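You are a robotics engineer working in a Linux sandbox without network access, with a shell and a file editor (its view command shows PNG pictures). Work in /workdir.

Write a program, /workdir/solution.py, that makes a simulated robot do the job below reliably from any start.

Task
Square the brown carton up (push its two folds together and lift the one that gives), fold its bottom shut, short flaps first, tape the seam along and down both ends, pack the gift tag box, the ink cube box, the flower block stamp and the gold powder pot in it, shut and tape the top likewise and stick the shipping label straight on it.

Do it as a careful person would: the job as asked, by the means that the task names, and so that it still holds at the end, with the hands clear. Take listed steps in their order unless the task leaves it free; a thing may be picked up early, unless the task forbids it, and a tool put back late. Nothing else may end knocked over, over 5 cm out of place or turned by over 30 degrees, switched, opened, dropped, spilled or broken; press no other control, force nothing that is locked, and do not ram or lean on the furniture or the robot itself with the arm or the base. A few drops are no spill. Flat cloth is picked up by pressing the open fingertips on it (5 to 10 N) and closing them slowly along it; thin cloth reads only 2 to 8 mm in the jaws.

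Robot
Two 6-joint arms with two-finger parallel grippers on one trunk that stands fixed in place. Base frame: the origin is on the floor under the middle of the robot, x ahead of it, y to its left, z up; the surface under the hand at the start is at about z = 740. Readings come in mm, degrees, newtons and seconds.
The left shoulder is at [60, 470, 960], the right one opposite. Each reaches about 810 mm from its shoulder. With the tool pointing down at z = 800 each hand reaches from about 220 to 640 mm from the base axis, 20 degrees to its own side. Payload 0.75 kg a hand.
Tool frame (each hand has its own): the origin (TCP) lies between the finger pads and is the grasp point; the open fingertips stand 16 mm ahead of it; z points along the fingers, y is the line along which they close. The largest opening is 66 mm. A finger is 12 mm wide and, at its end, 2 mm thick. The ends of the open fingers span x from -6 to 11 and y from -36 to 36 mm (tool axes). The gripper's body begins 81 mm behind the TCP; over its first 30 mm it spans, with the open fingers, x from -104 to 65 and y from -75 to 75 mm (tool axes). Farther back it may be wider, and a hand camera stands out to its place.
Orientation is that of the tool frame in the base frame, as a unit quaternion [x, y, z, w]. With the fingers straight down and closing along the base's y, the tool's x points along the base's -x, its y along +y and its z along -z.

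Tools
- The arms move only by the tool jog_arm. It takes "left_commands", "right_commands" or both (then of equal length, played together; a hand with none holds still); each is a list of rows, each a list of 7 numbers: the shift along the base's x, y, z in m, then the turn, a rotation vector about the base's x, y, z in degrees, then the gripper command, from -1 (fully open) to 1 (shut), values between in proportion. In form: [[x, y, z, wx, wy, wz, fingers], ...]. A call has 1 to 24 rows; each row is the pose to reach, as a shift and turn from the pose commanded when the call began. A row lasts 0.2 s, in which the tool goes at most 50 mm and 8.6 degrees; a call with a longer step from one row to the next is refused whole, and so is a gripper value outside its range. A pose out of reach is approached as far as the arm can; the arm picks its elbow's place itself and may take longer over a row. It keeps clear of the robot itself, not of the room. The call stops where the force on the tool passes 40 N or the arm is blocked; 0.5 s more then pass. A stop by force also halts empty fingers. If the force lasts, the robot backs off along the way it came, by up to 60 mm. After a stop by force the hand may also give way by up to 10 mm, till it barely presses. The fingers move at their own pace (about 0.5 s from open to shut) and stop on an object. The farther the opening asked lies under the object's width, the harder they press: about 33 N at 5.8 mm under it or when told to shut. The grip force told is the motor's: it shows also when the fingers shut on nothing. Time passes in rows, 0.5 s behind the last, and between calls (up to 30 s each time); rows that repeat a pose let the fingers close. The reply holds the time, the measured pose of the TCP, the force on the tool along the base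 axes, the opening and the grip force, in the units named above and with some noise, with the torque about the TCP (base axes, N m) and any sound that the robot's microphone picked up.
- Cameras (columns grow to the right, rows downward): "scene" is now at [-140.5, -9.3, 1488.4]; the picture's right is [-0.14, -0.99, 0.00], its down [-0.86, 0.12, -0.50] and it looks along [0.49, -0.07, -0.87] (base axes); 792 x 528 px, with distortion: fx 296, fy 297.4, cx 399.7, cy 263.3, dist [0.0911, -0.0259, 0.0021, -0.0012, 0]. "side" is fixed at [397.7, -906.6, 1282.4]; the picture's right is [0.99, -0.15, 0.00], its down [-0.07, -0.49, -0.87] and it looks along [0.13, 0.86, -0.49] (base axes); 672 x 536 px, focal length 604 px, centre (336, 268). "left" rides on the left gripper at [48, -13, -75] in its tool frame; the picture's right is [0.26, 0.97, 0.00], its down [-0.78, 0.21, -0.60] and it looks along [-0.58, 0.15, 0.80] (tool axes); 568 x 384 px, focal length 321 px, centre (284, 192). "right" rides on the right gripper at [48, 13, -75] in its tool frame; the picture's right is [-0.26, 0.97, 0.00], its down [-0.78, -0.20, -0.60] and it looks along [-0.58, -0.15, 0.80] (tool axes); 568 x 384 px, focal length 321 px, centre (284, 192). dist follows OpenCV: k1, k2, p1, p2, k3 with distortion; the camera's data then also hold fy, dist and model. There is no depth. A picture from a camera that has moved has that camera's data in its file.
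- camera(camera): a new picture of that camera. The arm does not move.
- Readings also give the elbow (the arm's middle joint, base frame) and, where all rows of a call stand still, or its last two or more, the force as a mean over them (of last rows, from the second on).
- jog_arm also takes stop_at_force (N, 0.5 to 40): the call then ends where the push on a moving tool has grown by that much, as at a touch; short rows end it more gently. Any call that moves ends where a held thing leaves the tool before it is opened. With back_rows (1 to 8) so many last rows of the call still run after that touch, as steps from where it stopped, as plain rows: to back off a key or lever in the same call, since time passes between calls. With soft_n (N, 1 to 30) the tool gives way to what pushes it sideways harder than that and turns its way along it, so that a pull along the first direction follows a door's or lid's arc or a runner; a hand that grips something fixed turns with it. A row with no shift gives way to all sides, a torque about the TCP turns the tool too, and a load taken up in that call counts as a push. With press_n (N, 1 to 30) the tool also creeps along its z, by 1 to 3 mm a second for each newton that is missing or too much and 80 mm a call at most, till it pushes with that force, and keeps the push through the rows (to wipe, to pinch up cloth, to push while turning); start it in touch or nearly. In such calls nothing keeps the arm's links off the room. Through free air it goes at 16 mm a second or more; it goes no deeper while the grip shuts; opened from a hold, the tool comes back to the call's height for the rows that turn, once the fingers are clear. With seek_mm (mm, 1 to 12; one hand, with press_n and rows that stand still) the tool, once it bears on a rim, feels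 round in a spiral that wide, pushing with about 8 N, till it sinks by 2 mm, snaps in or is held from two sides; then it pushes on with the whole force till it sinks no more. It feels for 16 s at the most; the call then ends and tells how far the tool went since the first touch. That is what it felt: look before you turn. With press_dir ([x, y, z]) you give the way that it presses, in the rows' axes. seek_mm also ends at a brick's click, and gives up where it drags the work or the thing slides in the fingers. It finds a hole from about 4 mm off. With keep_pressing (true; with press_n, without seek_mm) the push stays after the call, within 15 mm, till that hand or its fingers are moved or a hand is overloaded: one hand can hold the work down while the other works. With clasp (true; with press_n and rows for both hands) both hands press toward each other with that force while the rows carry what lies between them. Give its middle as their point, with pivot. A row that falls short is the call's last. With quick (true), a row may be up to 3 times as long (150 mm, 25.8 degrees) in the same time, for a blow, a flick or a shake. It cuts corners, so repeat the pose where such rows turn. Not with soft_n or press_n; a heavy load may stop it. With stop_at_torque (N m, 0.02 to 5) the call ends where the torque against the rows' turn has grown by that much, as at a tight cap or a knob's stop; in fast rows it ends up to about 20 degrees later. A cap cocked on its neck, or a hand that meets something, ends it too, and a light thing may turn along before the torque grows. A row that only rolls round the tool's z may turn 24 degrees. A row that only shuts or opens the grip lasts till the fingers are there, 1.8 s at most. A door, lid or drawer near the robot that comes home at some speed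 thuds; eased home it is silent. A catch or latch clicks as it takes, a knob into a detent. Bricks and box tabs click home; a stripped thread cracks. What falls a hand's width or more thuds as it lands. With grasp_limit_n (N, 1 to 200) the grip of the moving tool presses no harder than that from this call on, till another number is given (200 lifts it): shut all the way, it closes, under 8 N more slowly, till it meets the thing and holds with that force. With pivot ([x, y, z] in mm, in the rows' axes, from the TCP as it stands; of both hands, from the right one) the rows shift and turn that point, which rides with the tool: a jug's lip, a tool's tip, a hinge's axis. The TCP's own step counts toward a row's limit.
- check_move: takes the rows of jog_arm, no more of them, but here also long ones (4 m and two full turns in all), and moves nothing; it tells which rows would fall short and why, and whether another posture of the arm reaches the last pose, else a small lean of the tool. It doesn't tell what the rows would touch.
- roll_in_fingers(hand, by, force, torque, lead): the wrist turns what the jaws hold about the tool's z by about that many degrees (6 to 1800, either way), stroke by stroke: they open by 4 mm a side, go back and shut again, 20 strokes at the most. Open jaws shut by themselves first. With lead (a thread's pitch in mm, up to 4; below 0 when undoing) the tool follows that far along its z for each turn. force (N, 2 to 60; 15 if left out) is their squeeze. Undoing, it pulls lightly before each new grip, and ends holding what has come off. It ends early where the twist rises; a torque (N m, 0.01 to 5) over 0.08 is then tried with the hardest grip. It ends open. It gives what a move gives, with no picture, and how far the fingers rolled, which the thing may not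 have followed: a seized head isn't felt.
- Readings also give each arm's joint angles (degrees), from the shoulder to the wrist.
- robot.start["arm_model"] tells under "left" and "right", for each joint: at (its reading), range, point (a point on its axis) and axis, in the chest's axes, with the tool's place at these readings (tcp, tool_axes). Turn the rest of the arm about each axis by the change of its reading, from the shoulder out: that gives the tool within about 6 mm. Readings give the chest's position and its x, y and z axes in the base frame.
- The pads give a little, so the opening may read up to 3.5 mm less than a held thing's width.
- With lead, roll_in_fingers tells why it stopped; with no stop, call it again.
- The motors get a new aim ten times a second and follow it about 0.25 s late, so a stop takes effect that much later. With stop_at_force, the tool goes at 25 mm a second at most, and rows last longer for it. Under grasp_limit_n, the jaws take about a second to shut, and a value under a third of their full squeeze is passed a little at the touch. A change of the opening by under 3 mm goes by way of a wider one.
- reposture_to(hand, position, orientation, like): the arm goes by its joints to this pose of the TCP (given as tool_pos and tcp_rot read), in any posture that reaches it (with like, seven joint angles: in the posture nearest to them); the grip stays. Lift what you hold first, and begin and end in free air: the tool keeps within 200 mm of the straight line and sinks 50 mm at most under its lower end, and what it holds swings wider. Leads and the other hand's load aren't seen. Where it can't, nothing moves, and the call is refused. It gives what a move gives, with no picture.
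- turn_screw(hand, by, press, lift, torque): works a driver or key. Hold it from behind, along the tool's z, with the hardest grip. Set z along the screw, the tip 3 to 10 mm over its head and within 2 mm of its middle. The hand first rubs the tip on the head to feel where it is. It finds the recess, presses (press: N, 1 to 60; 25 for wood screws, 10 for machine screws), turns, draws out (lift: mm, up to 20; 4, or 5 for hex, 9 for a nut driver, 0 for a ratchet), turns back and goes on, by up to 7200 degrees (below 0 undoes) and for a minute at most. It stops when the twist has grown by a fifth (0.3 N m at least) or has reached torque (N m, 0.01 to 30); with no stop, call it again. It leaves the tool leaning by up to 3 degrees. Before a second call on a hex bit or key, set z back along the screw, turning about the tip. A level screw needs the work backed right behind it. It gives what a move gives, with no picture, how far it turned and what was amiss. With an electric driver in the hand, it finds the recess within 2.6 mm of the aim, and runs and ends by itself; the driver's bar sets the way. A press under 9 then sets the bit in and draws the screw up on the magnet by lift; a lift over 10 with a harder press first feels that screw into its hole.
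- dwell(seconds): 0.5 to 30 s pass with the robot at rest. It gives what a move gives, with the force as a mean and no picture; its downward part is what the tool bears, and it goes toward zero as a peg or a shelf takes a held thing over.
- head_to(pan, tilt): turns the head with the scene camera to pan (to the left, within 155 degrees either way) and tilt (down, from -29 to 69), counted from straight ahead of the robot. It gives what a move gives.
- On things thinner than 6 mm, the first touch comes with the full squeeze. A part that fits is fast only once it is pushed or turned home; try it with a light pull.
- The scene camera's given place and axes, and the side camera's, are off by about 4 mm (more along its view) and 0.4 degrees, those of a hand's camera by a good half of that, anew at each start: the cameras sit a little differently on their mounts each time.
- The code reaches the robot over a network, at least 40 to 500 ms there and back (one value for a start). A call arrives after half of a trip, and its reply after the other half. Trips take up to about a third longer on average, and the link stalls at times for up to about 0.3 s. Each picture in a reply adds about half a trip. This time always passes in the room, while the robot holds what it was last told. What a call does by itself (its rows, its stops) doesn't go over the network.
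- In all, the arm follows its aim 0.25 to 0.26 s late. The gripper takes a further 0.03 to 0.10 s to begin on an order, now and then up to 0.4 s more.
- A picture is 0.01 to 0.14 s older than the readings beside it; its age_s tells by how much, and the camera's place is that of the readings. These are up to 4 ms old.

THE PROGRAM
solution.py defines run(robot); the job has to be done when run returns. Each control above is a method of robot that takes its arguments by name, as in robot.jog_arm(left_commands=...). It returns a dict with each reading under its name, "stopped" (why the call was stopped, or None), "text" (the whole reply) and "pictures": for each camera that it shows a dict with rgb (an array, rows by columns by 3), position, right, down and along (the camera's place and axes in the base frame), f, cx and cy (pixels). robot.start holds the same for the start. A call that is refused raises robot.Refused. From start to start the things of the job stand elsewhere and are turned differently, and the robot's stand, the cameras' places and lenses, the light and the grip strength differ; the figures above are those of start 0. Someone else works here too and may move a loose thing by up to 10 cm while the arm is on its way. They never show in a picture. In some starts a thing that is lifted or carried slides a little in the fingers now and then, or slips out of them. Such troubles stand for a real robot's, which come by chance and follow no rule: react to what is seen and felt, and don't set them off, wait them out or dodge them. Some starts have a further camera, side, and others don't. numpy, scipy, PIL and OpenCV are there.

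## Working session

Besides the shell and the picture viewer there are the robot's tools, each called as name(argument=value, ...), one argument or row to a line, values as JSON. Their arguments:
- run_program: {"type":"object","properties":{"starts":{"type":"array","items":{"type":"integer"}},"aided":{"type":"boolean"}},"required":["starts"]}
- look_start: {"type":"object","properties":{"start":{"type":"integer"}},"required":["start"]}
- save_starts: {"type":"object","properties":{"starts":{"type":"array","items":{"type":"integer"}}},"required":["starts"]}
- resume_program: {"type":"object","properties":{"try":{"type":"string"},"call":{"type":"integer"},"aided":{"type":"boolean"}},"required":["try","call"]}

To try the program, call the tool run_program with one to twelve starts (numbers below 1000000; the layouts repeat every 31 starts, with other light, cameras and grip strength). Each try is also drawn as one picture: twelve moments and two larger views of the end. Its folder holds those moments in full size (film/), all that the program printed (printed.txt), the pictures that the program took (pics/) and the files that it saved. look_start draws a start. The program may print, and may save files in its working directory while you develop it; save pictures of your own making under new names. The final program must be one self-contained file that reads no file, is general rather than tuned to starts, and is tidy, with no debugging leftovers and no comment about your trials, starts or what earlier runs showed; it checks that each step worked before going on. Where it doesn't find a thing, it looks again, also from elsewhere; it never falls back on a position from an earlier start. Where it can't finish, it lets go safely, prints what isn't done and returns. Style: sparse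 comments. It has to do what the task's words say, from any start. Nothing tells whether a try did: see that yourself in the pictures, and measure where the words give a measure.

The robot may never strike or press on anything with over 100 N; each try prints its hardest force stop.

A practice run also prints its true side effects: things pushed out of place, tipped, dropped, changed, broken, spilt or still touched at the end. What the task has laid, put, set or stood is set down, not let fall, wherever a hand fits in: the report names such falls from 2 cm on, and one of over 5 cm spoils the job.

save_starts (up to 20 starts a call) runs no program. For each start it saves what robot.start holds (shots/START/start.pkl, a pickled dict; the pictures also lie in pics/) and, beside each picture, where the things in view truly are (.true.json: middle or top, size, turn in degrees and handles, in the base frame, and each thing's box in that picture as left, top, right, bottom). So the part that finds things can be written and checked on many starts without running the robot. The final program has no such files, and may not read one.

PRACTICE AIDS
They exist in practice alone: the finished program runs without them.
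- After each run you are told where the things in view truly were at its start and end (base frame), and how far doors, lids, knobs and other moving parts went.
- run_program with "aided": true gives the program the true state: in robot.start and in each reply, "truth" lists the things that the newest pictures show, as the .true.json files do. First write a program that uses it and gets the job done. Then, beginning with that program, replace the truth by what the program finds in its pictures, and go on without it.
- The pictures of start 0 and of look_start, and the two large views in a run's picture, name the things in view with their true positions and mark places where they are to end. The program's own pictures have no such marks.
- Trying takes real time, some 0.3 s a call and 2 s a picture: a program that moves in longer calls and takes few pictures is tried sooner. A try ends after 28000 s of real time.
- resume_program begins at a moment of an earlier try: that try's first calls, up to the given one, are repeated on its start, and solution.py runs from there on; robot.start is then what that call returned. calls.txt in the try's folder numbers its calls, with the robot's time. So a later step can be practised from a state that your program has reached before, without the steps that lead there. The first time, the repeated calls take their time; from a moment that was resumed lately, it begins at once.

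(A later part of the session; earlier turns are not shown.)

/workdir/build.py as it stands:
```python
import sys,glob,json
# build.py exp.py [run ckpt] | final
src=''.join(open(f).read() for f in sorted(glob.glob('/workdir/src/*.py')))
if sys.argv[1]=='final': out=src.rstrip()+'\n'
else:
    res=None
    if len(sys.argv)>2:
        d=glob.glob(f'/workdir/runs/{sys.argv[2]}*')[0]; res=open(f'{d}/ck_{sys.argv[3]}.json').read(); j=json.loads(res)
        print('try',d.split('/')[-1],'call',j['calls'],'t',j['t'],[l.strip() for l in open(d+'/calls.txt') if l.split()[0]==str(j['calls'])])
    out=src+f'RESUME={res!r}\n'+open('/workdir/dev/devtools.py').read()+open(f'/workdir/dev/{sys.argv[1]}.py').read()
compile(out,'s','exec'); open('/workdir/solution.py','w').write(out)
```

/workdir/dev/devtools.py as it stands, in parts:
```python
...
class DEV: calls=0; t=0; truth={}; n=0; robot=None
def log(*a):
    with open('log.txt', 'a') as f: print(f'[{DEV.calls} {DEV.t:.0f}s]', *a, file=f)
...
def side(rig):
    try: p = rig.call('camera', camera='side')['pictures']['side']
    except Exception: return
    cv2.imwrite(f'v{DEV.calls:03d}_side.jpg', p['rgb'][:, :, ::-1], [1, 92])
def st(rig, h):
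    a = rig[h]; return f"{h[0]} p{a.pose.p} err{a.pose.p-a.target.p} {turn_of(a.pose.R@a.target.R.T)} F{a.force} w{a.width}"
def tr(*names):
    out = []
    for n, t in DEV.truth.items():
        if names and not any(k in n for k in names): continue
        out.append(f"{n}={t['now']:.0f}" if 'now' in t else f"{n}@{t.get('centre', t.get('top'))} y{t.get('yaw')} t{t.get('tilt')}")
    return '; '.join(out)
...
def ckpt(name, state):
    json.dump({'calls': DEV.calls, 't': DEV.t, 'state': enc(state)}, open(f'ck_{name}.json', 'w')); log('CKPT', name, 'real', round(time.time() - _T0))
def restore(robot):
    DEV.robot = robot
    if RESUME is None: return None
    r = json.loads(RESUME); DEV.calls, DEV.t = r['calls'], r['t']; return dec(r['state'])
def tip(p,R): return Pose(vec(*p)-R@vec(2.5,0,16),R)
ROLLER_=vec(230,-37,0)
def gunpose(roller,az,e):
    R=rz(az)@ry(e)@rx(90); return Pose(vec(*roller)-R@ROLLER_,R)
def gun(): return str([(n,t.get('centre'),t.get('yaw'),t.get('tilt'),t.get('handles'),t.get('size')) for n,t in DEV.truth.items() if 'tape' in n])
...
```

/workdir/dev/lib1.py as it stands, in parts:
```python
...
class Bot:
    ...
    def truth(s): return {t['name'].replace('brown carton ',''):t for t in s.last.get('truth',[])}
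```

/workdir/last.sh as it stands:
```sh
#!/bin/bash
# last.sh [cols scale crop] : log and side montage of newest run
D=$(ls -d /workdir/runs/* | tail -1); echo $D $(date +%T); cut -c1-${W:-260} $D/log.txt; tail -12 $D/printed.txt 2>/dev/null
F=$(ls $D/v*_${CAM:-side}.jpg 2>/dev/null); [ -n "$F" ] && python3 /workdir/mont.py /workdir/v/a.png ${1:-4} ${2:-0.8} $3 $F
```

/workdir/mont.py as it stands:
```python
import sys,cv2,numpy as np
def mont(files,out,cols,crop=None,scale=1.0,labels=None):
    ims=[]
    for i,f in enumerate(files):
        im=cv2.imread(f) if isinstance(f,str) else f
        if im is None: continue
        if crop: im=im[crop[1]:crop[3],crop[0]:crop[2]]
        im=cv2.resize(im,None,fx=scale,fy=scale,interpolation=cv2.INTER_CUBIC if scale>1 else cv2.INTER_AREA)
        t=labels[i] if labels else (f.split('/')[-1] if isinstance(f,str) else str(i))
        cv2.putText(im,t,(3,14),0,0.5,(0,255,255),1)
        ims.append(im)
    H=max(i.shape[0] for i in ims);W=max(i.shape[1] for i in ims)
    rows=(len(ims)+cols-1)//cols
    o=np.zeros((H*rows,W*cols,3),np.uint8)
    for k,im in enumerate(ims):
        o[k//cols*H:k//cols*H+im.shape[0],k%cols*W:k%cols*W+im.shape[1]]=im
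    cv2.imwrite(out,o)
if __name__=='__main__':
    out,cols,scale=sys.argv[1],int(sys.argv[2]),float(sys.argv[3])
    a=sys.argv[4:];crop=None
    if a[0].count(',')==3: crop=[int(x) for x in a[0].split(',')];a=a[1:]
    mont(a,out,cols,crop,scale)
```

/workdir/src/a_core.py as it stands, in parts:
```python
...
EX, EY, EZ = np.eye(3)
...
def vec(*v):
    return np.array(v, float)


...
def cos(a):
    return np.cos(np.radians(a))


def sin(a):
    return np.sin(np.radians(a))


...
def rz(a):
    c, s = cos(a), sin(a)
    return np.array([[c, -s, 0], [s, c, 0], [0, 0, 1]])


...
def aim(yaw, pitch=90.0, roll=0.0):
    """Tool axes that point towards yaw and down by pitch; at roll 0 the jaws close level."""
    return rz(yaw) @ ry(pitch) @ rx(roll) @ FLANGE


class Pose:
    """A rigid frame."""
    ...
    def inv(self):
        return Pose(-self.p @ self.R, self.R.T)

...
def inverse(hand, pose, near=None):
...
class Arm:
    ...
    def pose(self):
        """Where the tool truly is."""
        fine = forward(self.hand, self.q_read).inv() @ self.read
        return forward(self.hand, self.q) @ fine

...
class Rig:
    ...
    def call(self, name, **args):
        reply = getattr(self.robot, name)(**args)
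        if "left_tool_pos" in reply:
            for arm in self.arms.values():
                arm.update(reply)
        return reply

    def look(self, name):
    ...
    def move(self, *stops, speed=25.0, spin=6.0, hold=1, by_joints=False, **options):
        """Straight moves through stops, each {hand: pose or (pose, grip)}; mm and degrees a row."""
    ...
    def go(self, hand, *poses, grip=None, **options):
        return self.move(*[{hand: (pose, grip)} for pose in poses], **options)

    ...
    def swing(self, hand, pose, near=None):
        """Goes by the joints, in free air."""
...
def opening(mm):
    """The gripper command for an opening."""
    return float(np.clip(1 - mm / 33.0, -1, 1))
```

resume_program(
  try="006_start22",
  call=32,
  aided=true,
)

```text
start 22: the program ran to its end; ended at 91 s after 34 calls; force stops 0; side effects: wc gun is still touched; picture: runs/014_start22/film.png
truly, at the start (base frame, mm): brown carton middle [440.0, 125.0, 742.0], turned -90.0 degrees; gift tag box middle [387.0, 454.0, 763.0], turned 160.0 degrees; brown carton inside top [400.0, 125.0, 818.0], turned -90.0 degrees; ink cube box middle [411.0, 519.0, 761.0], turned 160.0 degrees; flower block stamp middle [362.0, 384.0, 761.0], turned 160.0 degrees; gold powder pot middle [337.0, 317.0, 768.0], turned 160.0 degrees; shipping label middle [464.0, -395.0, 815.0], turned -90.0 degrees; brown carton back bottom flap middle [356.0, -25.0, 751.0], turned to 0.0 degrees (shut 90.0, open 0.0); brown carton right bottom flap middle [360.0, -55.0, 744.0], turned to -0.0 degrees (shut 90.0, open 0.0); brown carton front bottom flap middle [356.0, 125.0, 742.0], turned to 0.0 degrees (shut 90.0, open 0.0); brown carton back wall middle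 [440.0, -25.0, 751.0], turned to 178.0 degrees (shut 90.0, open 0.0); brown carton left bottom flap middle [360.0, 155.0, 748.0], turned to 0.0 degrees (shut 90.0, open 0.0); brown carton right wall middle [440.0, -55.0, 744.0], turned to 2.0 degrees (shut 90.0, open 0.0); order board middle [374.0, 418.0, 744.0], turned 160.0 degrees; brown carton left wall middle [440.0, 155.0, 748.0], turned to 2.0 degrees (shut 90.0, open 0.0); brown carton back top flap middle [524.0, -25.0, 751.0], turned to 0.0 degrees (shut 90.0, open 0.0)
truly, at the end (base frame, mm): brown carton middle [440.0, 125.0, 742.0], turned -90.0 degrees; gift tag box middle [387.0, 454.0, 763.0], turned 160.0 degrees; brown carton inside top [400.0, 125.0, 818.0], turned -90.0 degrees; ink cube box middle [411.0, 519.0, 761.0], turned 160.0 degrees; flower block stamp middle [362.0, 384.0, 761.0], turned 160.0 degrees; gold powder pot middle [337.0, 317.0, 768.0], turned 160.0 degrees; shipping label middle [464.0, -395.0, 815.0], turned -90.0 degrees; teal tape gun middle [471.0, 17.0, 884.0], turned 154.0 degrees; brown carton left wall middle [440.0, 155.0, 748.0], turned to 2.0 degrees (shut 90.0, open 0.0); brown carton left top flap middle [520.0, 155.0, 748.0], turned to 0.0 degrees (shut 90.0, open 0.0); brown carton left bottom flap middle [360.0, 155.0, 748.0], turned to 0.0 degrees (shut 90.0, open 0.0); brown carton front top flap middle [524.0, 125.0, 742.0], turned to 0.0 degrees (shut 90.0, open 0.0); brown carton front bottom flap middle [356.0, 125.0, 742.0], turned to 0.0 degrees (shut 90.0, open 0.0); brown carton back wall middle [440.0, -25.0, 751.0], turned to 178.0 degrees (shut 90.0, open 0.0); brown carton back top flap middle [524.0, -25.0, 751.0], turned to 0.4 degrees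 (shut 90.0, open 0.0); brown carton right wall middle [440.0, -55.0, 744.0], turned to 2.0 degrees (shut 90.0, open 0.0)
truly, parts that move: brown carton back bottom flap turns from 90 (shut) to 0 (open) degrees: 0 at the start, 0 to 0 on the way, 0 at the end; brown carton right bottom flap turns from 90 (shut) to 0 (open) degrees: -0 at the start, -0 to -0 on the way, -0 at the end; brown carton front bottom flap turns from 90 (shut) to 0 (open) degrees: 0 at the start, 0 to 0 on the way, 0 at the end; brown carton back wall turns from 90 (shut) to 0 (open) degrees: 178 at the start, 178 to 178 on the way, 178 at the end; brown carton left bottom flap turns from 90 (shut) to 0 (open) degrees: 0 at the start, 0 to 0 on the way, 0 at the end; brown carton right wall turns from 90 (shut) to 0 (open) degrees: 2 at the start, 2 to 2 on the way, 2 at the end; brown carton left wall turns from 90 (shut) to 0 (open) degrees: 2 at the start, 2 to 2 on the way, 2 at the end; brown carton back top flap turns from 90 (shut) to 0 (open) degrees: 0 at the start, 0 to 0.4 on the way, 0.4 at the end
```

```bash
cd /workdir && W=400 CAM=left ./last.sh 3 0.9; python3 mont.py v/b.png 4 0.8 80,60,560,460 $(ls -d runs/* | tail -1)/v*side.jpg
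```

```text
/workdir/runs/014_start22 17:21:08
[37 57s] [49.4 -0.4  6.5]
[41 60s] [('teal tape gun', [452.0, -237.0, 937.0], 0.0, 1, [[358.0, -254.0, 938.0]], [307.0, 125.0, 58.0])] exp [ 357.7 -256.4  936.9] [ 451.1 -238.6  936.6] [ 587.8 -292.7  936.1] brown carton@[440.0, 125.0, 742.0] y-90.0 t0 ] err[ 1.1  0.3 -1.8] [-0.2  0.3 -0.4] F[ -0.9   1.1 -10.2] w21.6 [  31.5   12.8   95.8   -0.1   71.7 -148.1]
[48 72s] [('teal tape gun', [467.0, 20.0, 939.0], -23.0, 91, [[406.0, 46.0, 1006.0]], [307.0, 125.0, 58.0])] exp [ 407.2   43.4 1002.7] [468.8  15.  935.9] [499.    1.  792.7] brown carton@[440.0, 125.0, 742.0] y-90.0 t0 rr[-0.7  0.6 -2. ] [0.  0.2 0.3] F[ 6.9  7.3 -9.2] w21.6 [ 47.5  33.6 102.  -24.5 -48.3 -17.3]
[48 72s] CKPT above real 33
[51 74s] [('teal tape gun', [470.0, 18.0, 909.0], -22.0, 91, [[407.0, 44.0, 975.0]], [307.0, 125.0, 58.0])] exp [408.3  42.  971.9] [470.9  13.7 906. ] [503.4   0.3 763.3] brown carton@[440.0, 125.0, 745.0] y-90.0 t2 rr[ 1.  -0.7  5.5] [ 0.3 -0.8  0. ] F[-7.2 -6.5  2.2] w21.6 [ 47.4  38.2 101.7 -22.6 -52.8 -20.8]
[51 74s] CKPT on real 38
[54 77s] [('teal tape gun', [426.0, 38.0, 909.0], -22.0, 91, [[363.0, 64.0, 976.0]], [307.0, 125.0, 58.0])] exp [365.4  62.5 972.4] [428.1  33.6 907. ] [461.4  19.7 764.5] brown carton@[440.0, 125.0, 742.0] y-90.0 t0 rr[ 3.5 -1.6  6.2] [ 0.2 -1.2 -0.4] F[ 6.4  8.4 -9. ] w21.6 [ 53.8  36.7 104.9 -13.8 -53.1 -26.8]
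[57 80s] [('teal tape gun', [382.0, 58.0, 909.0], -22.0, 91, [[319.0, 85.0, 976.0]], [307.0, 125.0, 58.0])] exp [321.3  83.5 973. ] [383.9  54.6 907.5] [417.2  41.1 765. ] brown carton@[440.0, 125.0, 742.0] y-90.0 t0 rr[ 4.7 -1.7  6.7] [ 0.4 -1.2 -0.6] F[ 5.3  8.7 -6.5] w21.6 [ 60.7  35.9 106.5  -4.9 -53.3 -32.3]
[57 80s] CKPT rolled real 49
[60 82s] [('teal tape gun', [352.0, 70.0, 933.0], -23.0, 91, [[291.0, 97.0, 1001.0]], [307.0, 125.0, 58.0])] exp [293.8  95.4 998.3] [354.9  66.4 931.4] [384.5  52.3 788.1] brown carton@[440.0, 125.0, 742.0] y-90.0 t0 rr[ 3.4 -2.6 -1.5] [ 0.1  0.3 -0.4] F[  5.1   8.9 -10.7] w21.6 [ 65.   31.6 107.4   0.3 -49.  -34.2]
[63 86s] [('teal tape gun', [415.0, 42.0, 940.0], 98.0, 91, [[399.0, 48.0, 1034.0]], [307.0, 125.0, 58.0])] exp [ 398.9   46.  1029. ] [414.7  38.3 935.6] [365.6  61.3 799. ] brown carton@[440.0, 125.0, 742.0] y-90.0 t0 rr[ 1.3 -1.8 -0.9] [-0.1 -0.  -0.3] F[-0.9 -0.3 -9.2] w21.6 [ 52.6  29.8 104.8 -17.2 -46.   12.5]
[66 90s] [('teal tape gun', [471.0, 17.0, 884.0], 154.0, 91, [[506.0, -1.0, 971.0]], [307.0, 125.0, 58.0])] exp [502.6  -1.5 967.1] [467.9  14.2 879.9] [357.6  65.6 797.6] brown carton@[440.0, 125.0, 742.0] y-90.0 t0 rr[ 1.  -0.9 -0.4] [-0.7 -0.6 -0.2] F[-8.  -5.7  0.4] w21.6 [ 41.6  40.4  97.4 -30.  -51.9  54.3]
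[66 90s] CKPT tilted real 66
```

View /workdir/v/a.png

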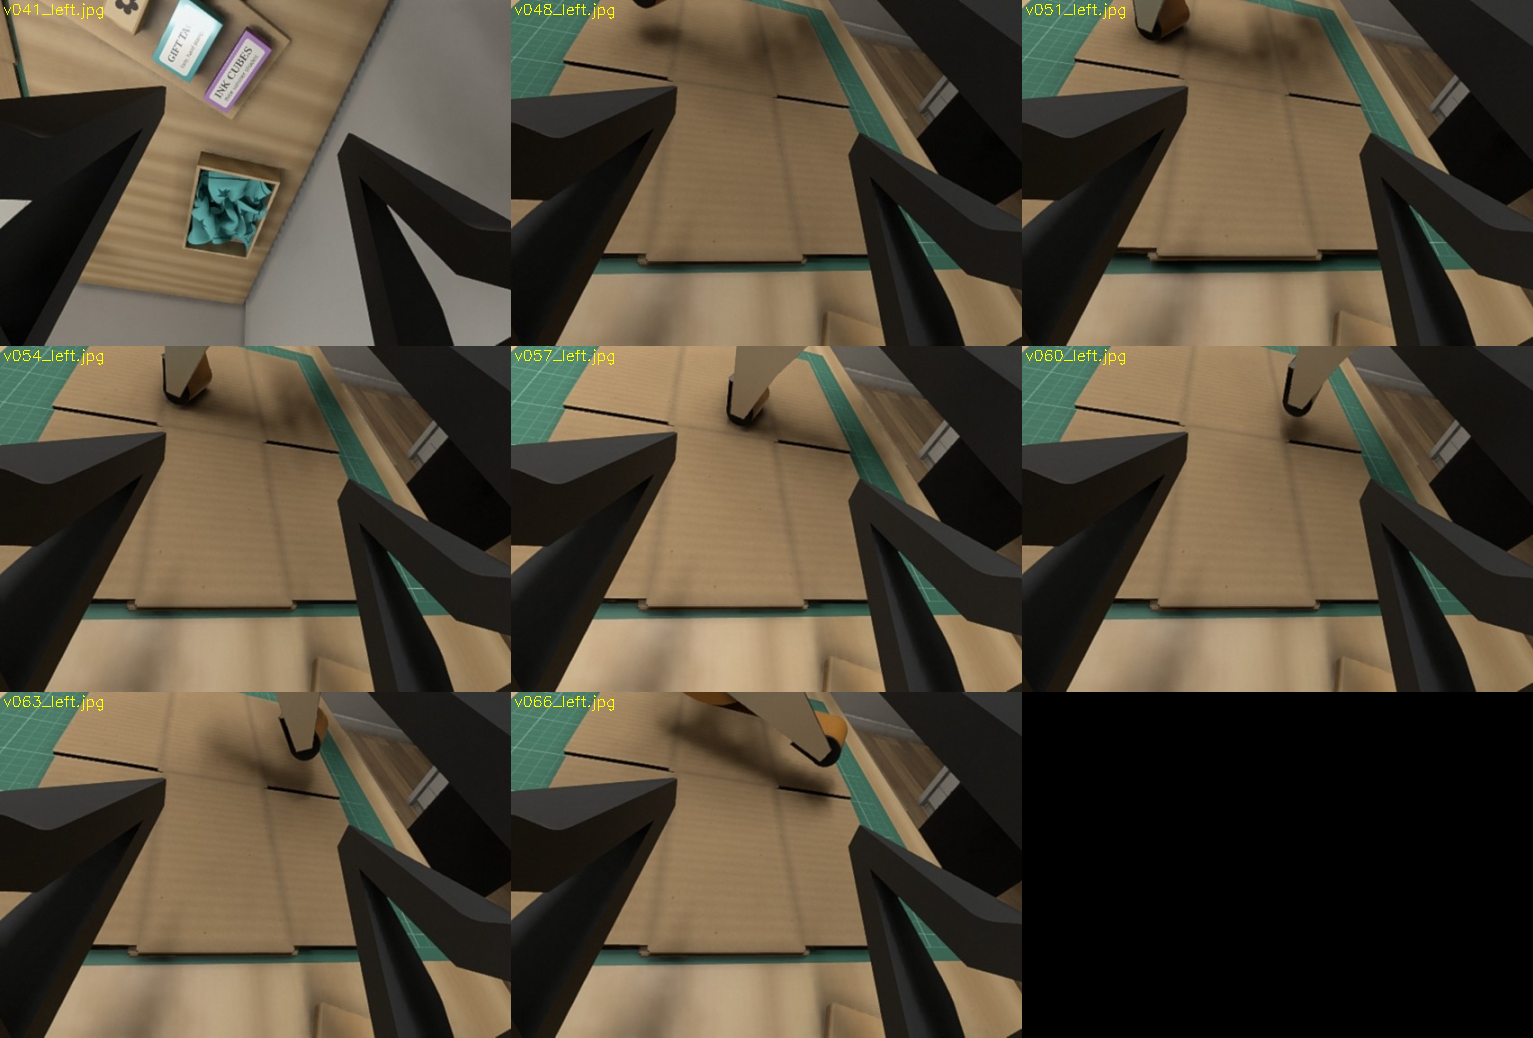

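```bash
cd /workdir && cat > dev/e10.py <<'E'
def run(robot):
    S=restore(robot); rig=S['rig']; a=rig['right']; hold=S['hold']
    az=-25; s=rz(az)[:,0]; P=vec(500,0,753+12)
    T=lambda p,e: gunpose(p,az,e)@hold
    def shot():
        side(rig); rig.look('left'); g=a.pose@hold.inv(); log(gun()[18:],'exp',g.p,g(93.5,17.5,0),g(ROLLER_),tr('brown')[:50],st(rig,'right')[24:])
    rig.go('left',Pose((450,150,800),aim(-95,8,90)))
    rig.go('right',T(P-EZ*25,60),speed=6,hold=8); shot()
    rig.go('right',T(P-EZ*25-s*80,60),speed=5); shot()
    rig.go('right',T(P-EZ*25-s*20,60),speed=5); shot()
    rig.go('right',T(P-EZ*15-s*20,30),speed=15,hold=8)
    rig.go('right',T(P-EZ*15-s*80,30),speed=5); shot()
    rig.go('right',T(P-EZ*20-s*20,85),speed=15,hold=8)
    rig.go('right',T(P-EZ*20-s*80,85),speed=5); shot()
    rig.go('right',T(P+EZ*25-s*60,50),speed=15); shot()
E
python3 build.py e10 014 on
```

```text
try 014_start22 call 51 t 74.5 ['51 74.8 s camera']
```

resume_program(
  try="014_start22",
  call=51,
  aided=true,
)

```text
start 22: the program ran to its end; ended at 110 s after 21 calls; force stops 0; side effects: wc gun is still touched; picture: runs/015_start22/film.png
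truly, at the start (base frame, mm): brown carton middle [440.0, 125.0, 742.0], turned -90.0 degrees; gift tag box middle [387.0, 454.0, 763.0], turned 160.0 degrees; brown carton inside top [400.0, 125.0, 818.0], turned -90.0 degrees; ink cube box middle [411.0, 519.0, 761.0], turned 160.0 degrees; flower block stamp middle [362.0, 384.0, 761.0], turned 160.0 degrees; gold powder pot middle [337.0, 317.0, 768.0], turned 160.0 degrees; shipping label middle [464.0, -395.0, 815.0], turned -90.0 degrees; brown carton back bottom flap middle [356.0, -25.0, 751.0], turned to 0.0 degrees (shut 90.0, open 0.0); brown carton right bottom flap middle [360.0, -55.0, 744.0], turned to -0.0 degrees (shut 90.0, open 0.0); brown carton front bottom flap middle [356.0, 125.0, 742.0], turned to 0.0 degrees (shut 90.0, open 0.0); brown carton back wall middle [440.0, -25.0, 751.0], turned to 178.0 degrees (shut 90.0, open 0.0); brown carton left bottom flap middle [360.0, 155.0, 748.0], turned to 0.0 degrees (shut 90.0, open 0.0); brown carton right wall middle [440.0, -55.0, 744.0], turned to 2.0 degrees (shut 90.0, open 0.0); order board middle [374.0, 418.0, 744.0], turned 160.0 degrees; brown carton left wall middle [440.0, 155.0, 748.0], turned to 2.0 degrees (shut 90.0, open 0.0); brown carton back top flap middle [524.0, -25.0, 751.0], turned to 0.0 degrees (shut 90.0, open 0.0)
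truly, at the end (base frame, mm): gift tag box middle [372.0, 449.0, 763.0], turned 154.0 degrees; brown carton inside top [400.0, 125.0, 818.0], turned -90.0 degrees; ink cube box middle [402.0, 512.0, 761.0], turned 154.0 degrees; flower block stamp middle [339.0, 382.0, 761.0], turned 154.0 degrees; gold powder pot middle [314.0, 317.0, 768.0], turned 155.0 degrees; shipping label middle [464.0, -395.0, 815.0], turned -90.0 degrees; brown carton left wall middle [440.0, 155.0, 748.0], turned to 2.0 degrees (shut 90.0, open 0.0); teal tape gun middle [402.0, 46.0, 930.0], turned -26.0 degrees; brown carton left top flap middle [520.0, 155.0, 748.0], turned to 0.0 degrees (shut 90.0, open 0.0); brown carton left bottom flap middle [360.0, 155.0, 748.0], turned to 0.0 degrees (shut 90.0, open 0.0); brown carton front bottom flap middle [356.0, 125.0, 742.0], turned to 0.0 degrees (shut 90.0, open 0.0); brown carton back wall middle [440.0, -25.0, 751.0], turned to 178.0 degrees (shut 90.0, open 0.0); brown carton back top flap middle [524.0, -25.0, 751.0], turned to 0.3 degrees (shut 90.0, open 0.0); brown carton back bottom flap middle [356.0, -25.0, 751.0], turned to 0.0 degrees (shut 90.0, open 0.0); brown carton right wall middle [440.0, -55.0, 744.0], turned to 2.0 degrees (shut 90.0, open 0.0); brown carton right top flap middle [520.0, -55.0, 744.0], turned to 0.1 degrees (shut 90.0, open 0.0)
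truly, parts that move: brown carton back bottom flap turns from 90 (shut) to 0 (open) degrees: 0 at the start, 0 to 0 on the way, 0 at the end; brown carton right bottom flap turns from 90 (shut) to 0 (open) degrees: -0 at the start, -0 to -0 on the way, -0 at the end; brown carton front bottom flap turns from 90 (shut) to 0 (open) degrees: 0 at the start, 0 to 0 on the way, 0 at the end; brown carton back wall turns from 90 (shut) to 0 (open) degrees: 178 at the start, 178 to 178 on the way, 178 at the end; brown carton left bottom flap turns from 90 (shut) to 0 (open) degrees: 0 at the start, 0 to 0 on the way, 0 at the end; brown carton right wall turns from 90 (shut) to 0 (open) degrees: 2 at the start, 2 to 2 on the way, 2 at the end; brown carton left wall turns from 90 (shut) to 0 (open) degrees: 2 at the start, 2 to 2 on the way, 2 at the end; brown carton back top flap turns from 90 (shut) to 0 (open) degrees: 0 at the start, 0 to 0.4 on the way, 0.3 at the end
```

```bash
cd /workdir && W=400 CAM=left ./last.sh 3 0.9; python3 mont.py v/b.png 4 0.8 80,60,560,460 $(ls -d runs/* | tail -1)/v*side.jpg
```

```text
/workdir/runs/015_start22 17:23:50
[55 82s]  [484.0, 15.0, 911.0], -20.0, 93, [[424.0, 38.0, 980.0]], [307.0, 125.0, 58.0])] exp [425.   35.3 976.7] [484.9  11.1 906.9] [511.5   5.9 762.4]  rr[ 2.5  1.3 19.7] [ 1.4 -3.   0.2] F[-6.2 -5.2  8.1] w21.6
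[58 86s]  [414.0, 46.0, 911.0], -21.0, 92, [[353.0, 70.0, 981.0]], [307.0, 125.0, 58.0])] exp [355.6  67.6 977.7] [415.6  42.3 908.4] [443.   36.1 764.1]  rr[ 5.7 -0.6 20.9] [ 1.1 -3.3 -0.5] F[ 6.6  8.  -2.1] w21.6
[61 90s]  [465.0, 24.0, 911.0], -20.0, 92, [[404.0, 48.0, 980.0]], [307.0, 125.0, 58.0])] exp [406.   44.6 977.1] [466.   20.1 907.4] [493.   14.7 763. ]  rr[ 1.7  2.1 20.1] [ 1.4 -3.1 -0. ] F[-6.4 -6.4  9.3] w21.6
[65 98s]  [345.0, 74.0, 876.0], -24.0, 91, [[263.0, 111.0, 905.0]], [307.0, 125.0, 58.0])] exp [266.9 109.2 905.5] [348.8  70.8 875.9] [434.1  32.5 762.5]  rr[ 3.7 -1.1  9.3] [ 0.4 -1.6 -0.4] F[ 0.4 -0.8 -5. ] w21.6
[69 107s]  [472.0, 17.0, 910.0], -11.0, 91, [[447.0, 26.0, 1002.0]], [307.0, 125.0, 58.0])] exp [446.2  23.1 996.9] [472.1  14.6 905.7] [438.   36.4 764.5]  rr[ 4.9 -2.3 19.4] [ 1.5 -1.7 -0.3] F[ 8.3  7.5 -3.3] w21.6
[72 109s]  [402.0, 46.0, 930.0], -26.0, 89, [[337.0, 78.0, 992.0]], [307.0, 125.0, 58.0])] exp [339.6  73.7 989. ] [405.5  42.5 928. ] [445.9  23.  788. ]  rr[ 1.9 -2.2 -1.2] [ 0.   0.5 -0.2] F[  5.8   8.9 -10.7] w21.6
```

View /workdir/v/a.png

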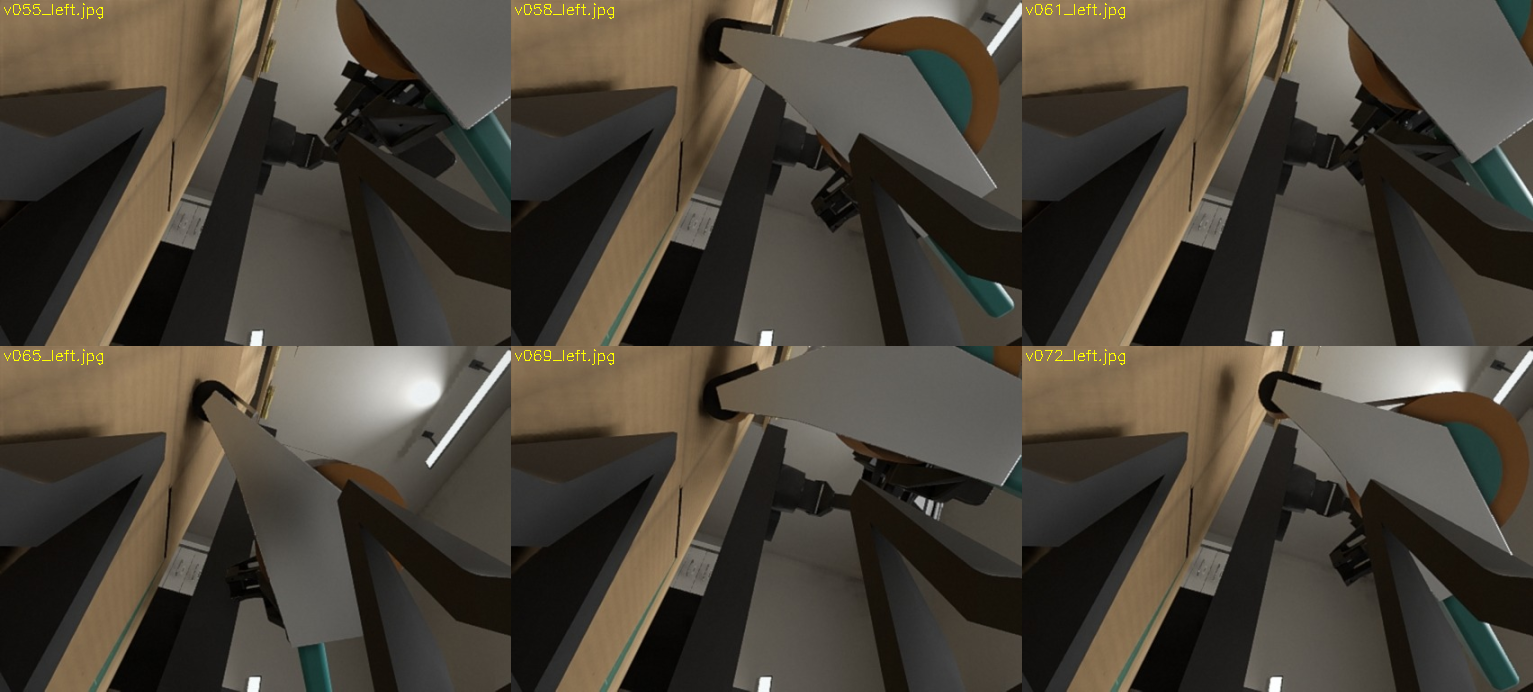

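```bash
cd /workdir && cat > dev/e11.py <<'E'
def shot(rig,*k):
    side(rig); log(tr(*k) if k else tr('left wall','brown'),'|',st(rig,'left')[20:],'|',st(rig,'right')[20:])
def run(robot):
    S=restore(robot); rig=S['rig']
    X=440; yl=238; hy=yl-212
    def arc(a,push,pitch,up=0):
        R=aim(90,pitch,90); c=vec(X,hy-150*cos(a)+push+66/sin(pitch),748+150*sin(a)+up)
        return Pose(c-R@vec(2.5,33,16),R)
    log(inverse('right',arc(21,-10,62)),inverse('right',arc(90,0,55)),inverse('right',arc(150,0,60)))
    L=tip((X,yl,743),aim(-90,42))
    rig.swing('right',arc(21,-15,62,60)); rig.swing('left',L+vec(0,15,60))
    rig.move({'left':L+vec(0,10,0),'right':arc(21,-12,62,4)},speed=15); rig.go('left',L); shot(rig)
    rig.go('right',*[arc(a,4,60) for a in (25,40,55,70)],speed=15); shot(rig)
    rig.go('right',arc(80,4,55),arc(90,4,55),speed=12); shot(rig)
    ckpt('sq',S)
    rig.call('dwell',seconds=20); shot(rig)
    rig.go('right',*[arc(a,-6,58,6) for a in (85,70,55,40,25)],speed=12); shot(rig)
    rig.go('right',*[arc(a,4,58) for a in (40,55,70,85,95,102)],speed=15); shot(rig)
    ckpt('over',S)
    rig.move({'left':L+vec(0,40,10),'right':arc(110,0,60,-6)},{'left':L+vec(0,100,70),'right':arc(120,0,60,-6)},{'left':L+vec(0,150,170),'right':arc(130,0,60,-6)},speed=15); shot(rig)
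    rig.go('right',arc(145,0,55,-4),arc(160,0,50,-4),speed=15); shot(rig)
    rig.go('right',*[arc(a,-6,55,6) for a in (150,130,110,90,70,50,35)],speed=15); shot(rig)
    rig.go('right',arc(35,-30,55,100),speed=15); shot(rig)
    ckpt('free',S)
E
python3 build.py e11 009 free
```

```text
try 009_start22 call 54 t 77.7 ['54 78.0 s camera']
```

resume_program(
  try="009_start22",
  call=54,
  aided=true,
)

```text
start 22: the program crashed; ended at 117 s after 13 calls; force stops 0; side effects: wc carton is still touched; picture: runs/016_start22/film.png
truly, at the start (base frame, mm): brown carton middle [440.0, 125.0, 742.0], turned -90.0 degrees; gift tag box middle [387.0, 454.0, 763.0], turned 160.0 degrees; brown carton inside top [400.0, 125.0, 818.0], turned -90.0 degrees; ink cube box middle [411.0, 519.0, 761.0], turned 160.0 degrees; flower block stamp middle [362.0, 384.0, 761.0], turned 160.0 degrees; gold powder pot middle [337.0, 317.0, 768.0], turned 160.0 degrees; shipping label middle [464.0, -395.0, 815.0], turned -90.0 degrees; brown carton back bottom flap middle [356.0, -25.0, 751.0], turned to 0.0 degrees (shut 90.0, open 0.0); brown carton right bottom flap middle [360.0, -55.0, 744.0], turned to -0.0 degrees (shut 90.0, open 0.0); brown carton front bottom flap middle [356.0, 125.0, 742.0], turned to 0.0 degrees (shut 90.0, open 0.0); brown carton back wall middle [440.0, -25.0, 751.0], turned to 178.0 degrees (shut 90.0, open 0.0); brown carton left bottom flap middle [360.0, 155.0, 748.0], turned to 0.0 degrees (shut 90.0, open 0.0); brown carton right wall middle [440.0, -55.0, 744.0], turned to 2.0 degrees (shut 90.0, open 0.0); order board middle [374.0, 418.0, 744.0], turned 160.0 degrees; brown carton left wall middle [440.0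, 155.0, 748.0], turned to 2.0 degrees (shut 90.0, open 0.0); brown carton back top flap middle [524.0, -25.0, 751.0], turned to 0.0 degrees (shut 90.0, open 0.0)
truly, at the end (base frame, mm): brown carton middle [443.0, 136.0, 747.0], turned -89.0 degrees; gift tag box middle [387.0, 454.0, 763.0], turned 160.0 degrees; brown carton inside top [404.0, 132.0, 824.0], turned -89.0 degrees; ink cube box middle [411.0, 519.0, 761.0], turned 160.0 degrees; flower block stamp middle [362.0, 384.0, 761.0], turned 160.0 degrees; gold powder pot middle [337.0, 317.0, 768.0], turned 160.0 degrees; shipping label middle [464.0, -395.0, 815.0], turned -90.0 degrees; brown carton right wall middle [447.0, -43.0, 754.0], turned to 12.3 degrees (shut 90.0, open 0.0); brown carton back wall middle [447.0, -12.0, 775.0], turned to 167.7 degrees (shut 90.0, open 0.0); brown carton left wall middle [442.0, 168.0, 768.0], turned to 12.3 degrees (shut 90.0, open 0.0); brown carton right bottom flap middle [367.0, -45.0, 754.0], turned to 0.0 degrees (shut 90.0, open 0.0); brown carton right top flap middle [527.0, -41.0, 754.0], turned to 0.0 degrees (shut 90.0, open 0.0); brown carton back bottom flap middle [363.0, -14.0, 775.0], turned to 0.0 degrees (shut 90.0, open 0.0); brown carton back top flap middle [530.0, -10.0, 775.0], turned to 0.0 degrees (shut 90.0, open 0.0); brown carton left top flap middle [522.0, 169.0, 768.0], turned to 0.0 degrees (shut 90.0, open 0.0); brown carton left bottom flap middle [362.0, 166.0, 768.0], turned to 0.0 degrees (shut 90.0, open 0.0)
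truly, parts that move: brown carton back bottom flap turns from 90 (shut) to 0 (open) degrees: 0 at the start, 0 to 0 on the way, 0 at the end; brown carton right bottom flap turns from 90 (shut) to 0 (open) degrees: -0 at the start, -0 to -0 on the way, 0 at the end; brown carton front bottom flap turns from 90 (shut) to 0 (open) degrees: 0 at the start, 0 to 0.6 on the way, 0.6 at the end; brown carton back wall turns from 90 (shut) to 0 (open) degrees: 178 at the start, 110.5 to 178 on the way, 167.7 at the end; brown carton left bottom flap turns from 90 (shut) to 0 (open) degrees: 0 at the start, 0 to 0 on the way, 0 at the end; brown carton right wall turns from 90 (shut) to 0 (open) degrees: 2 at the start, 2 to 69.5 on the way, 12.3 at the end; brown carton left wall turns from 90 (shut) to 0 (open) degrees: 2 at the start, 2 to 69.5 on the way, 12.3 at the end; brown carton back top flap turns from 90 (shut) to 0 (open) degrees: 0 at the start, 0 to 0 on the way, 0 at the end
Traceback (most recent call last):
  File "solution.py", line 754, in run
    rig.go('right',*[arc(a,4,58) for a in (40,55,70,85,95,102)],speed=15); shot(rig)
    ~~~~~~^^^^^^^^^^^^^^^^^^^^^^^^^^^^^^^^^^^^^^^^^^^^^^^^^^^^^^^^^^^^^^^
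  File "solution.py", line 359, in go
    return self.move(*[{hand: (pose, grip)} for pose in poses], **options)
           ~~~~~~~~~^^^^^^^^^^^^^^^^^^^^^^^^^^^^^^^^^^^^^^^^^^^^^^^^^^^^^^
  File "solution.py", line 314, in move
    qs[h].append(self.solve(h, start.towards(end, t), qs[h][-1]))
                 ~~~~~~~~~~^^^^^^^^^^^^^^^^^^^^^^^^^^^^^^^^^^^^^
  File "solution.py", line 322, in solve
    raise Failed(f"the {hand} arm does not reach {np.round(pose.p)}")
<run_path>.Failed: the right arm does not reach [442. 103. 891.]
```

```bash
cd /workdir && W=300 ./last.sh 4 0.8 80,60,560,460
```

```text
/workdir/runs/016_start22 17:27:19
[54 78s] [37.2 39.6 86.3 34.3 41.6 13.6] [48.1 52.7 44.7 26.8 58.1 38.7] None
[59 85s] brown carton@[443.0, 133.0, 748.0] y-89.0 t3; left wall=13 | 1] err[3.9 5.3 2.6] [-0.4 -0.2  0.6] F[-7.8  9.  12.2] w66.0 | 7] err[-0.2 -0.1 -0.7] [ 0.1 -0.2 -0.2] F[2.  1.  4.4] w66.0
[61 88s] brown carton@[443.0, 137.0, 747.0] y-89.0 t3; left wall=12 | 9] err[4.4 4.  2.4] [-0.5 -0.2  0.8] F[-6.5  6.9  9.4] w66.0 |  ] err[ 1.4 -0.3 -0.3] [-0.3 -0.1 -0. ] F[-11.3 -12.2  -1. ] w66.0
[63 91s] brown carton@[443.0, 137.0, 747.0] y-89.0 t3; left wall=12 | 9] err[4.5 3.7 2.4] [-0.5 -0.2  0.6] F[-5.5  7.2  9.9] w66.0 | 3] err[ 0.3 -0.6  1.1] [ 0.  -0.3  0.1] F[-13.1 -15.8  -1.8] w66.0
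[63 91s] CKPT sq real 50
[65 112s] brown carton@[443.0, 137.0, 747.0] y-89.0 t3; left wall=12 | 9] err[4.7 3.5 2.4] [-0.5 -0.2  0.6] F[-3.9  6.4 11.8] w66.0 |  ] err[-0.5  0.8 -0.2] [-0.  -0.2  0.3] F[-3.2 -4.7 -0.1] w66.0
[67 116s] brown carton@[443.0, 136.0, 747.0] y-89.0 t3; left wall=12 |  ] err[4.7 3.4 2.4] [-0.5 -0.2  0.6] F[-4.5  6.6 10.2] w66.0 | 3] err[ 0.5 -0.7 -0.2] [-0.1 -0.1  0.3] F[2.8 2.6 3.6] w66.0
  File "solution.py", line 754, in run
    rig.go('right',*[arc(a,4,58) for a in (40,55,70,85,95,102)],speed=15); shot(rig)
    ~~~~~~^^^^^^^^^^^^^^^^^^^^^^^^^^^^^^^^^^^^^^^^^^^^^^^^^^^^^^^^^^^^^^^
  File "solution.py", line 359, in go
    return self.move(*[{hand: (pose, grip)} for pose in poses], **options)
           ~~~~~~~~~^^^^^^^^^^^^^^^^^^^^^^^^^^^^^^^^^^^^^^^^^^^^^^^^^^^^^^
  File "solution.py", line 314, in move
    qs[h].append(self.solve(h, start.towards(end, t), qs[h][-1]))
                 ~~~~~~~~~~^^^^^^^^^^^^^^^^^^^^^^^^^^^^^^^^^^^^^
  File "solution.py", line 322, in solve
    raise Failed(f"the {hand} arm does not reach {np.round(pose.p)}")
<run_path>.Failed: the right arm does not reach [442. 103. 891.]
```

View /workdir/v/a.png

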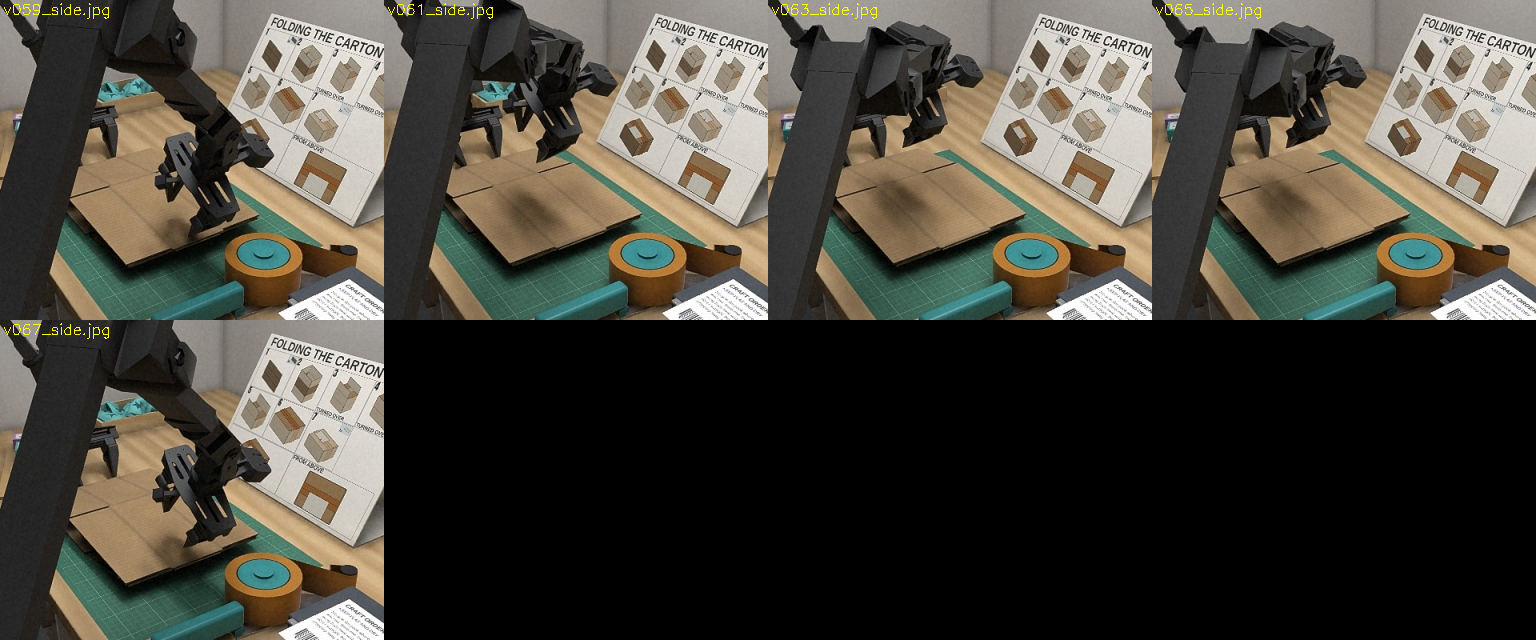

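```bash
cd /workdir && cat > dev/e11.py <<'E'
def shot(rig,*k):
    side(rig); log(tr(*k) if k else tr('left wall','brown'),DEV.truth.get('back wall',{}).get('centre'),'|',st(rig,'left')[24:],'|',st(rig,'right')[24:])
def run(robot):
    S=restore(robot); rig=S['rig']
    X=442; yl=244; hy=yl-216; W=40
    def arc(a,push,pitch,up=0):
        R=aim(90,pitch,90); c=vec(X,hy-150*cos(a)+push+W/sin(pitch),748+150*sin(a)+up)
        return Pose(c-R@vec(2.5,W/2,16),R)
    L=tip((X,yl,745),aim(-90,48))
    shot(rig)
    rig.swing('left',L+vec(0,15,90)); shot(rig)
    rig.go('left',L+vec(0,12,0),speed=15); shot(rig)
    rig.go('left',L); shot(rig)
    rig.swing('right',arc(21,-15,50,90)); shot(rig)
    rig.go('right',arc(21,-12,50,2),speed=15,grip=opening(W)); shot(rig)
    for a,p in ((21,6),(26,10),(35,10),(50,8),(70,6),(90,5)):
        rig.go('right',arc(a,p,50 if a<60 else 45),speed=10); shot(rig)
    ckpt('sq',S)
    rig.call('dwell',seconds=20); shot(rig)
    rig.go('right',*[arc(a,-6,45,6) for a in (85,70,55,40,25)],speed=12); shot(rig)
    ckpt('back',S)
E
python3 build.py e11 009 free
```

```text
try 009_start22 call 54 t 77.7 ['54 78.0 s camera']
```

resume_program(
  try="009_start22",
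  call=54,
  aided=true,
)

```text
start 22: the program ran to its end; ended at 126 s after 27 calls; force stops 0; side effects: wc carton is still touched; wc carton left is still touched; picture: runs/017_start22/film.png
truly, at the start (base frame, mm): brown carton middle [440.0, 125.0, 742.0], turned -90.0 degrees; gift tag box middle [387.0, 454.0, 763.0], turned 160.0 degrees; brown carton inside top [400.0, 125.0, 818.0], turned -90.0 degrees; ink cube box middle [411.0, 519.0, 761.0], turned 160.0 degrees; flower block stamp middle [362.0, 384.0, 761.0], turned 160.0 degrees; gold powder pot middle [337.0, 317.0, 768.0], turned 160.0 degrees; shipping label middle [464.0, -395.0, 815.0], turned -90.0 degrees; brown carton back bottom flap middle [356.0, -25.0, 751.0], turned to 0.0 degrees (shut 90.0, open 0.0); brown carton right bottom flap middle [360.0, -55.0, 744.0], turned to -0.0 degrees (shut 90.0, open 0.0); brown carton front bottom flap middle [356.0, 125.0, 742.0], turned to 0.0 degrees (shut 90.0, open 0.0); brown carton back wall middle [440.0, -25.0, 751.0], turned to 178.0 degrees (shut 90.0, open 0.0); brown carton left bottom flap middle [360.0, 155.0, 748.0], turned to 0.0 degrees (shut 90.0, open 0.0); brown carton right wall middle [440.0, -55.0, 744.0], turned to 2.0 degrees (shut 90.0, open 0.0); order board middle [374.0, 418.0, 744.0], turned 160.0 degrees; brown carton left wall middle [440.0, 155.0, 748.0], turned to 2.0 degrees (shut 90.0, open 0.0); brown carton back top flap middle [524.0, -25.0, 751.0], turned to 0.0 degrees (shut 90.0, open 0.0)
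truly, at the end (base frame, mm): brown carton middle [444.0, 136.0, 744.0], turned -89.0 degrees; gift tag box middle [387.0, 454.0, 763.0], turned 160.0 degrees; brown carton inside top [404.0, 134.0, 821.0], turned -89.0 degrees; ink cube box middle [411.0, 519.0, 761.0], turned 160.0 degrees; flower block stamp middle [362.0, 384.0, 761.0], turned 160.0 degrees; gold powder pot middle [337.0, 317.0, 768.0], turned 160.0 degrees; shipping label middle [464.0, -395.0, 815.0], turned -90.0 degrees; brown carton right wall middle [446.0, -43.0, 755.0], turned to 11.2 degrees (shut 90.0, open 0.0); brown carton back wall middle [446.0, -11.0, 774.0], turned to 168.8 degrees (shut 90.0, open 0.0); brown carton left wall middle [444.0, 168.0, 763.0], turned to 11.2 degrees (shut 90.0, open 0.0); brown carton right top flap middle [526.0, -42.0, 755.0], turned to 0.0 degrees (shut 90.0, open 0.0); brown carton right bottom flap middle [366.0, -44.0, 755.0], turned to 0.0 degrees (shut 90.0, open 0.0); brown carton left top flap middle [523.0, 169.0, 763.0], turned to 0.0 degrees (shut 90.0, open 0.0); brown carton back top flap middle [530.0, -10.0, 774.0], turned to 0.0 degrees (shut 90.0, open 0.0); brown carton back bottom flap middle [362.0, -12.0, 774.0], turned to 0.0 degrees (shut 90.0, open 0.0); brown carton left bottom flap middle [364.0, 167.0, 763.0], turned to 0.0 degrees (shut 90.0, open 0.0)
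truly, parts that move: brown carton back bottom flap turns from 90 (shut) to 0 (open) degrees: 0 at the start, 0 to 0 on the way, 0 at the end; brown carton right bottom flap turns from 90 (shut) to 0 (open) degrees: -0 at the start, -0 to -0 on the way, 0 at the end; brown carton front bottom flap turns from 90 (shut) to 0 (open) degrees: 0 at the start, 0 to 0.6 on the way, 0.6 at the end; brown carton back wall turns from 90 (shut) to 0 (open) degrees: 178 at the start, 158.9 to 178 on the way, 168.8 at the end; brown carton left bottom flap turns from 90 (shut) to 0 (open) degrees: 0 at the start, 0 to 0 on the way, 0 at the end; brown carton right wall turns from 90 (shut) to 0 (open) degrees: 2 at the start, 2 to 21.1 on the way, 11.2 at the end; brown carton left wall turns from 90 (shut) to 0 (open) degrees: 2 at the start, 2 to 21.1 on the way, 11.2 at the end; brown carton back top flap turns from 90 (shut) to 0 (open) degrees: 0 at the start, 0 to 0 on the way, 0 at the end
```

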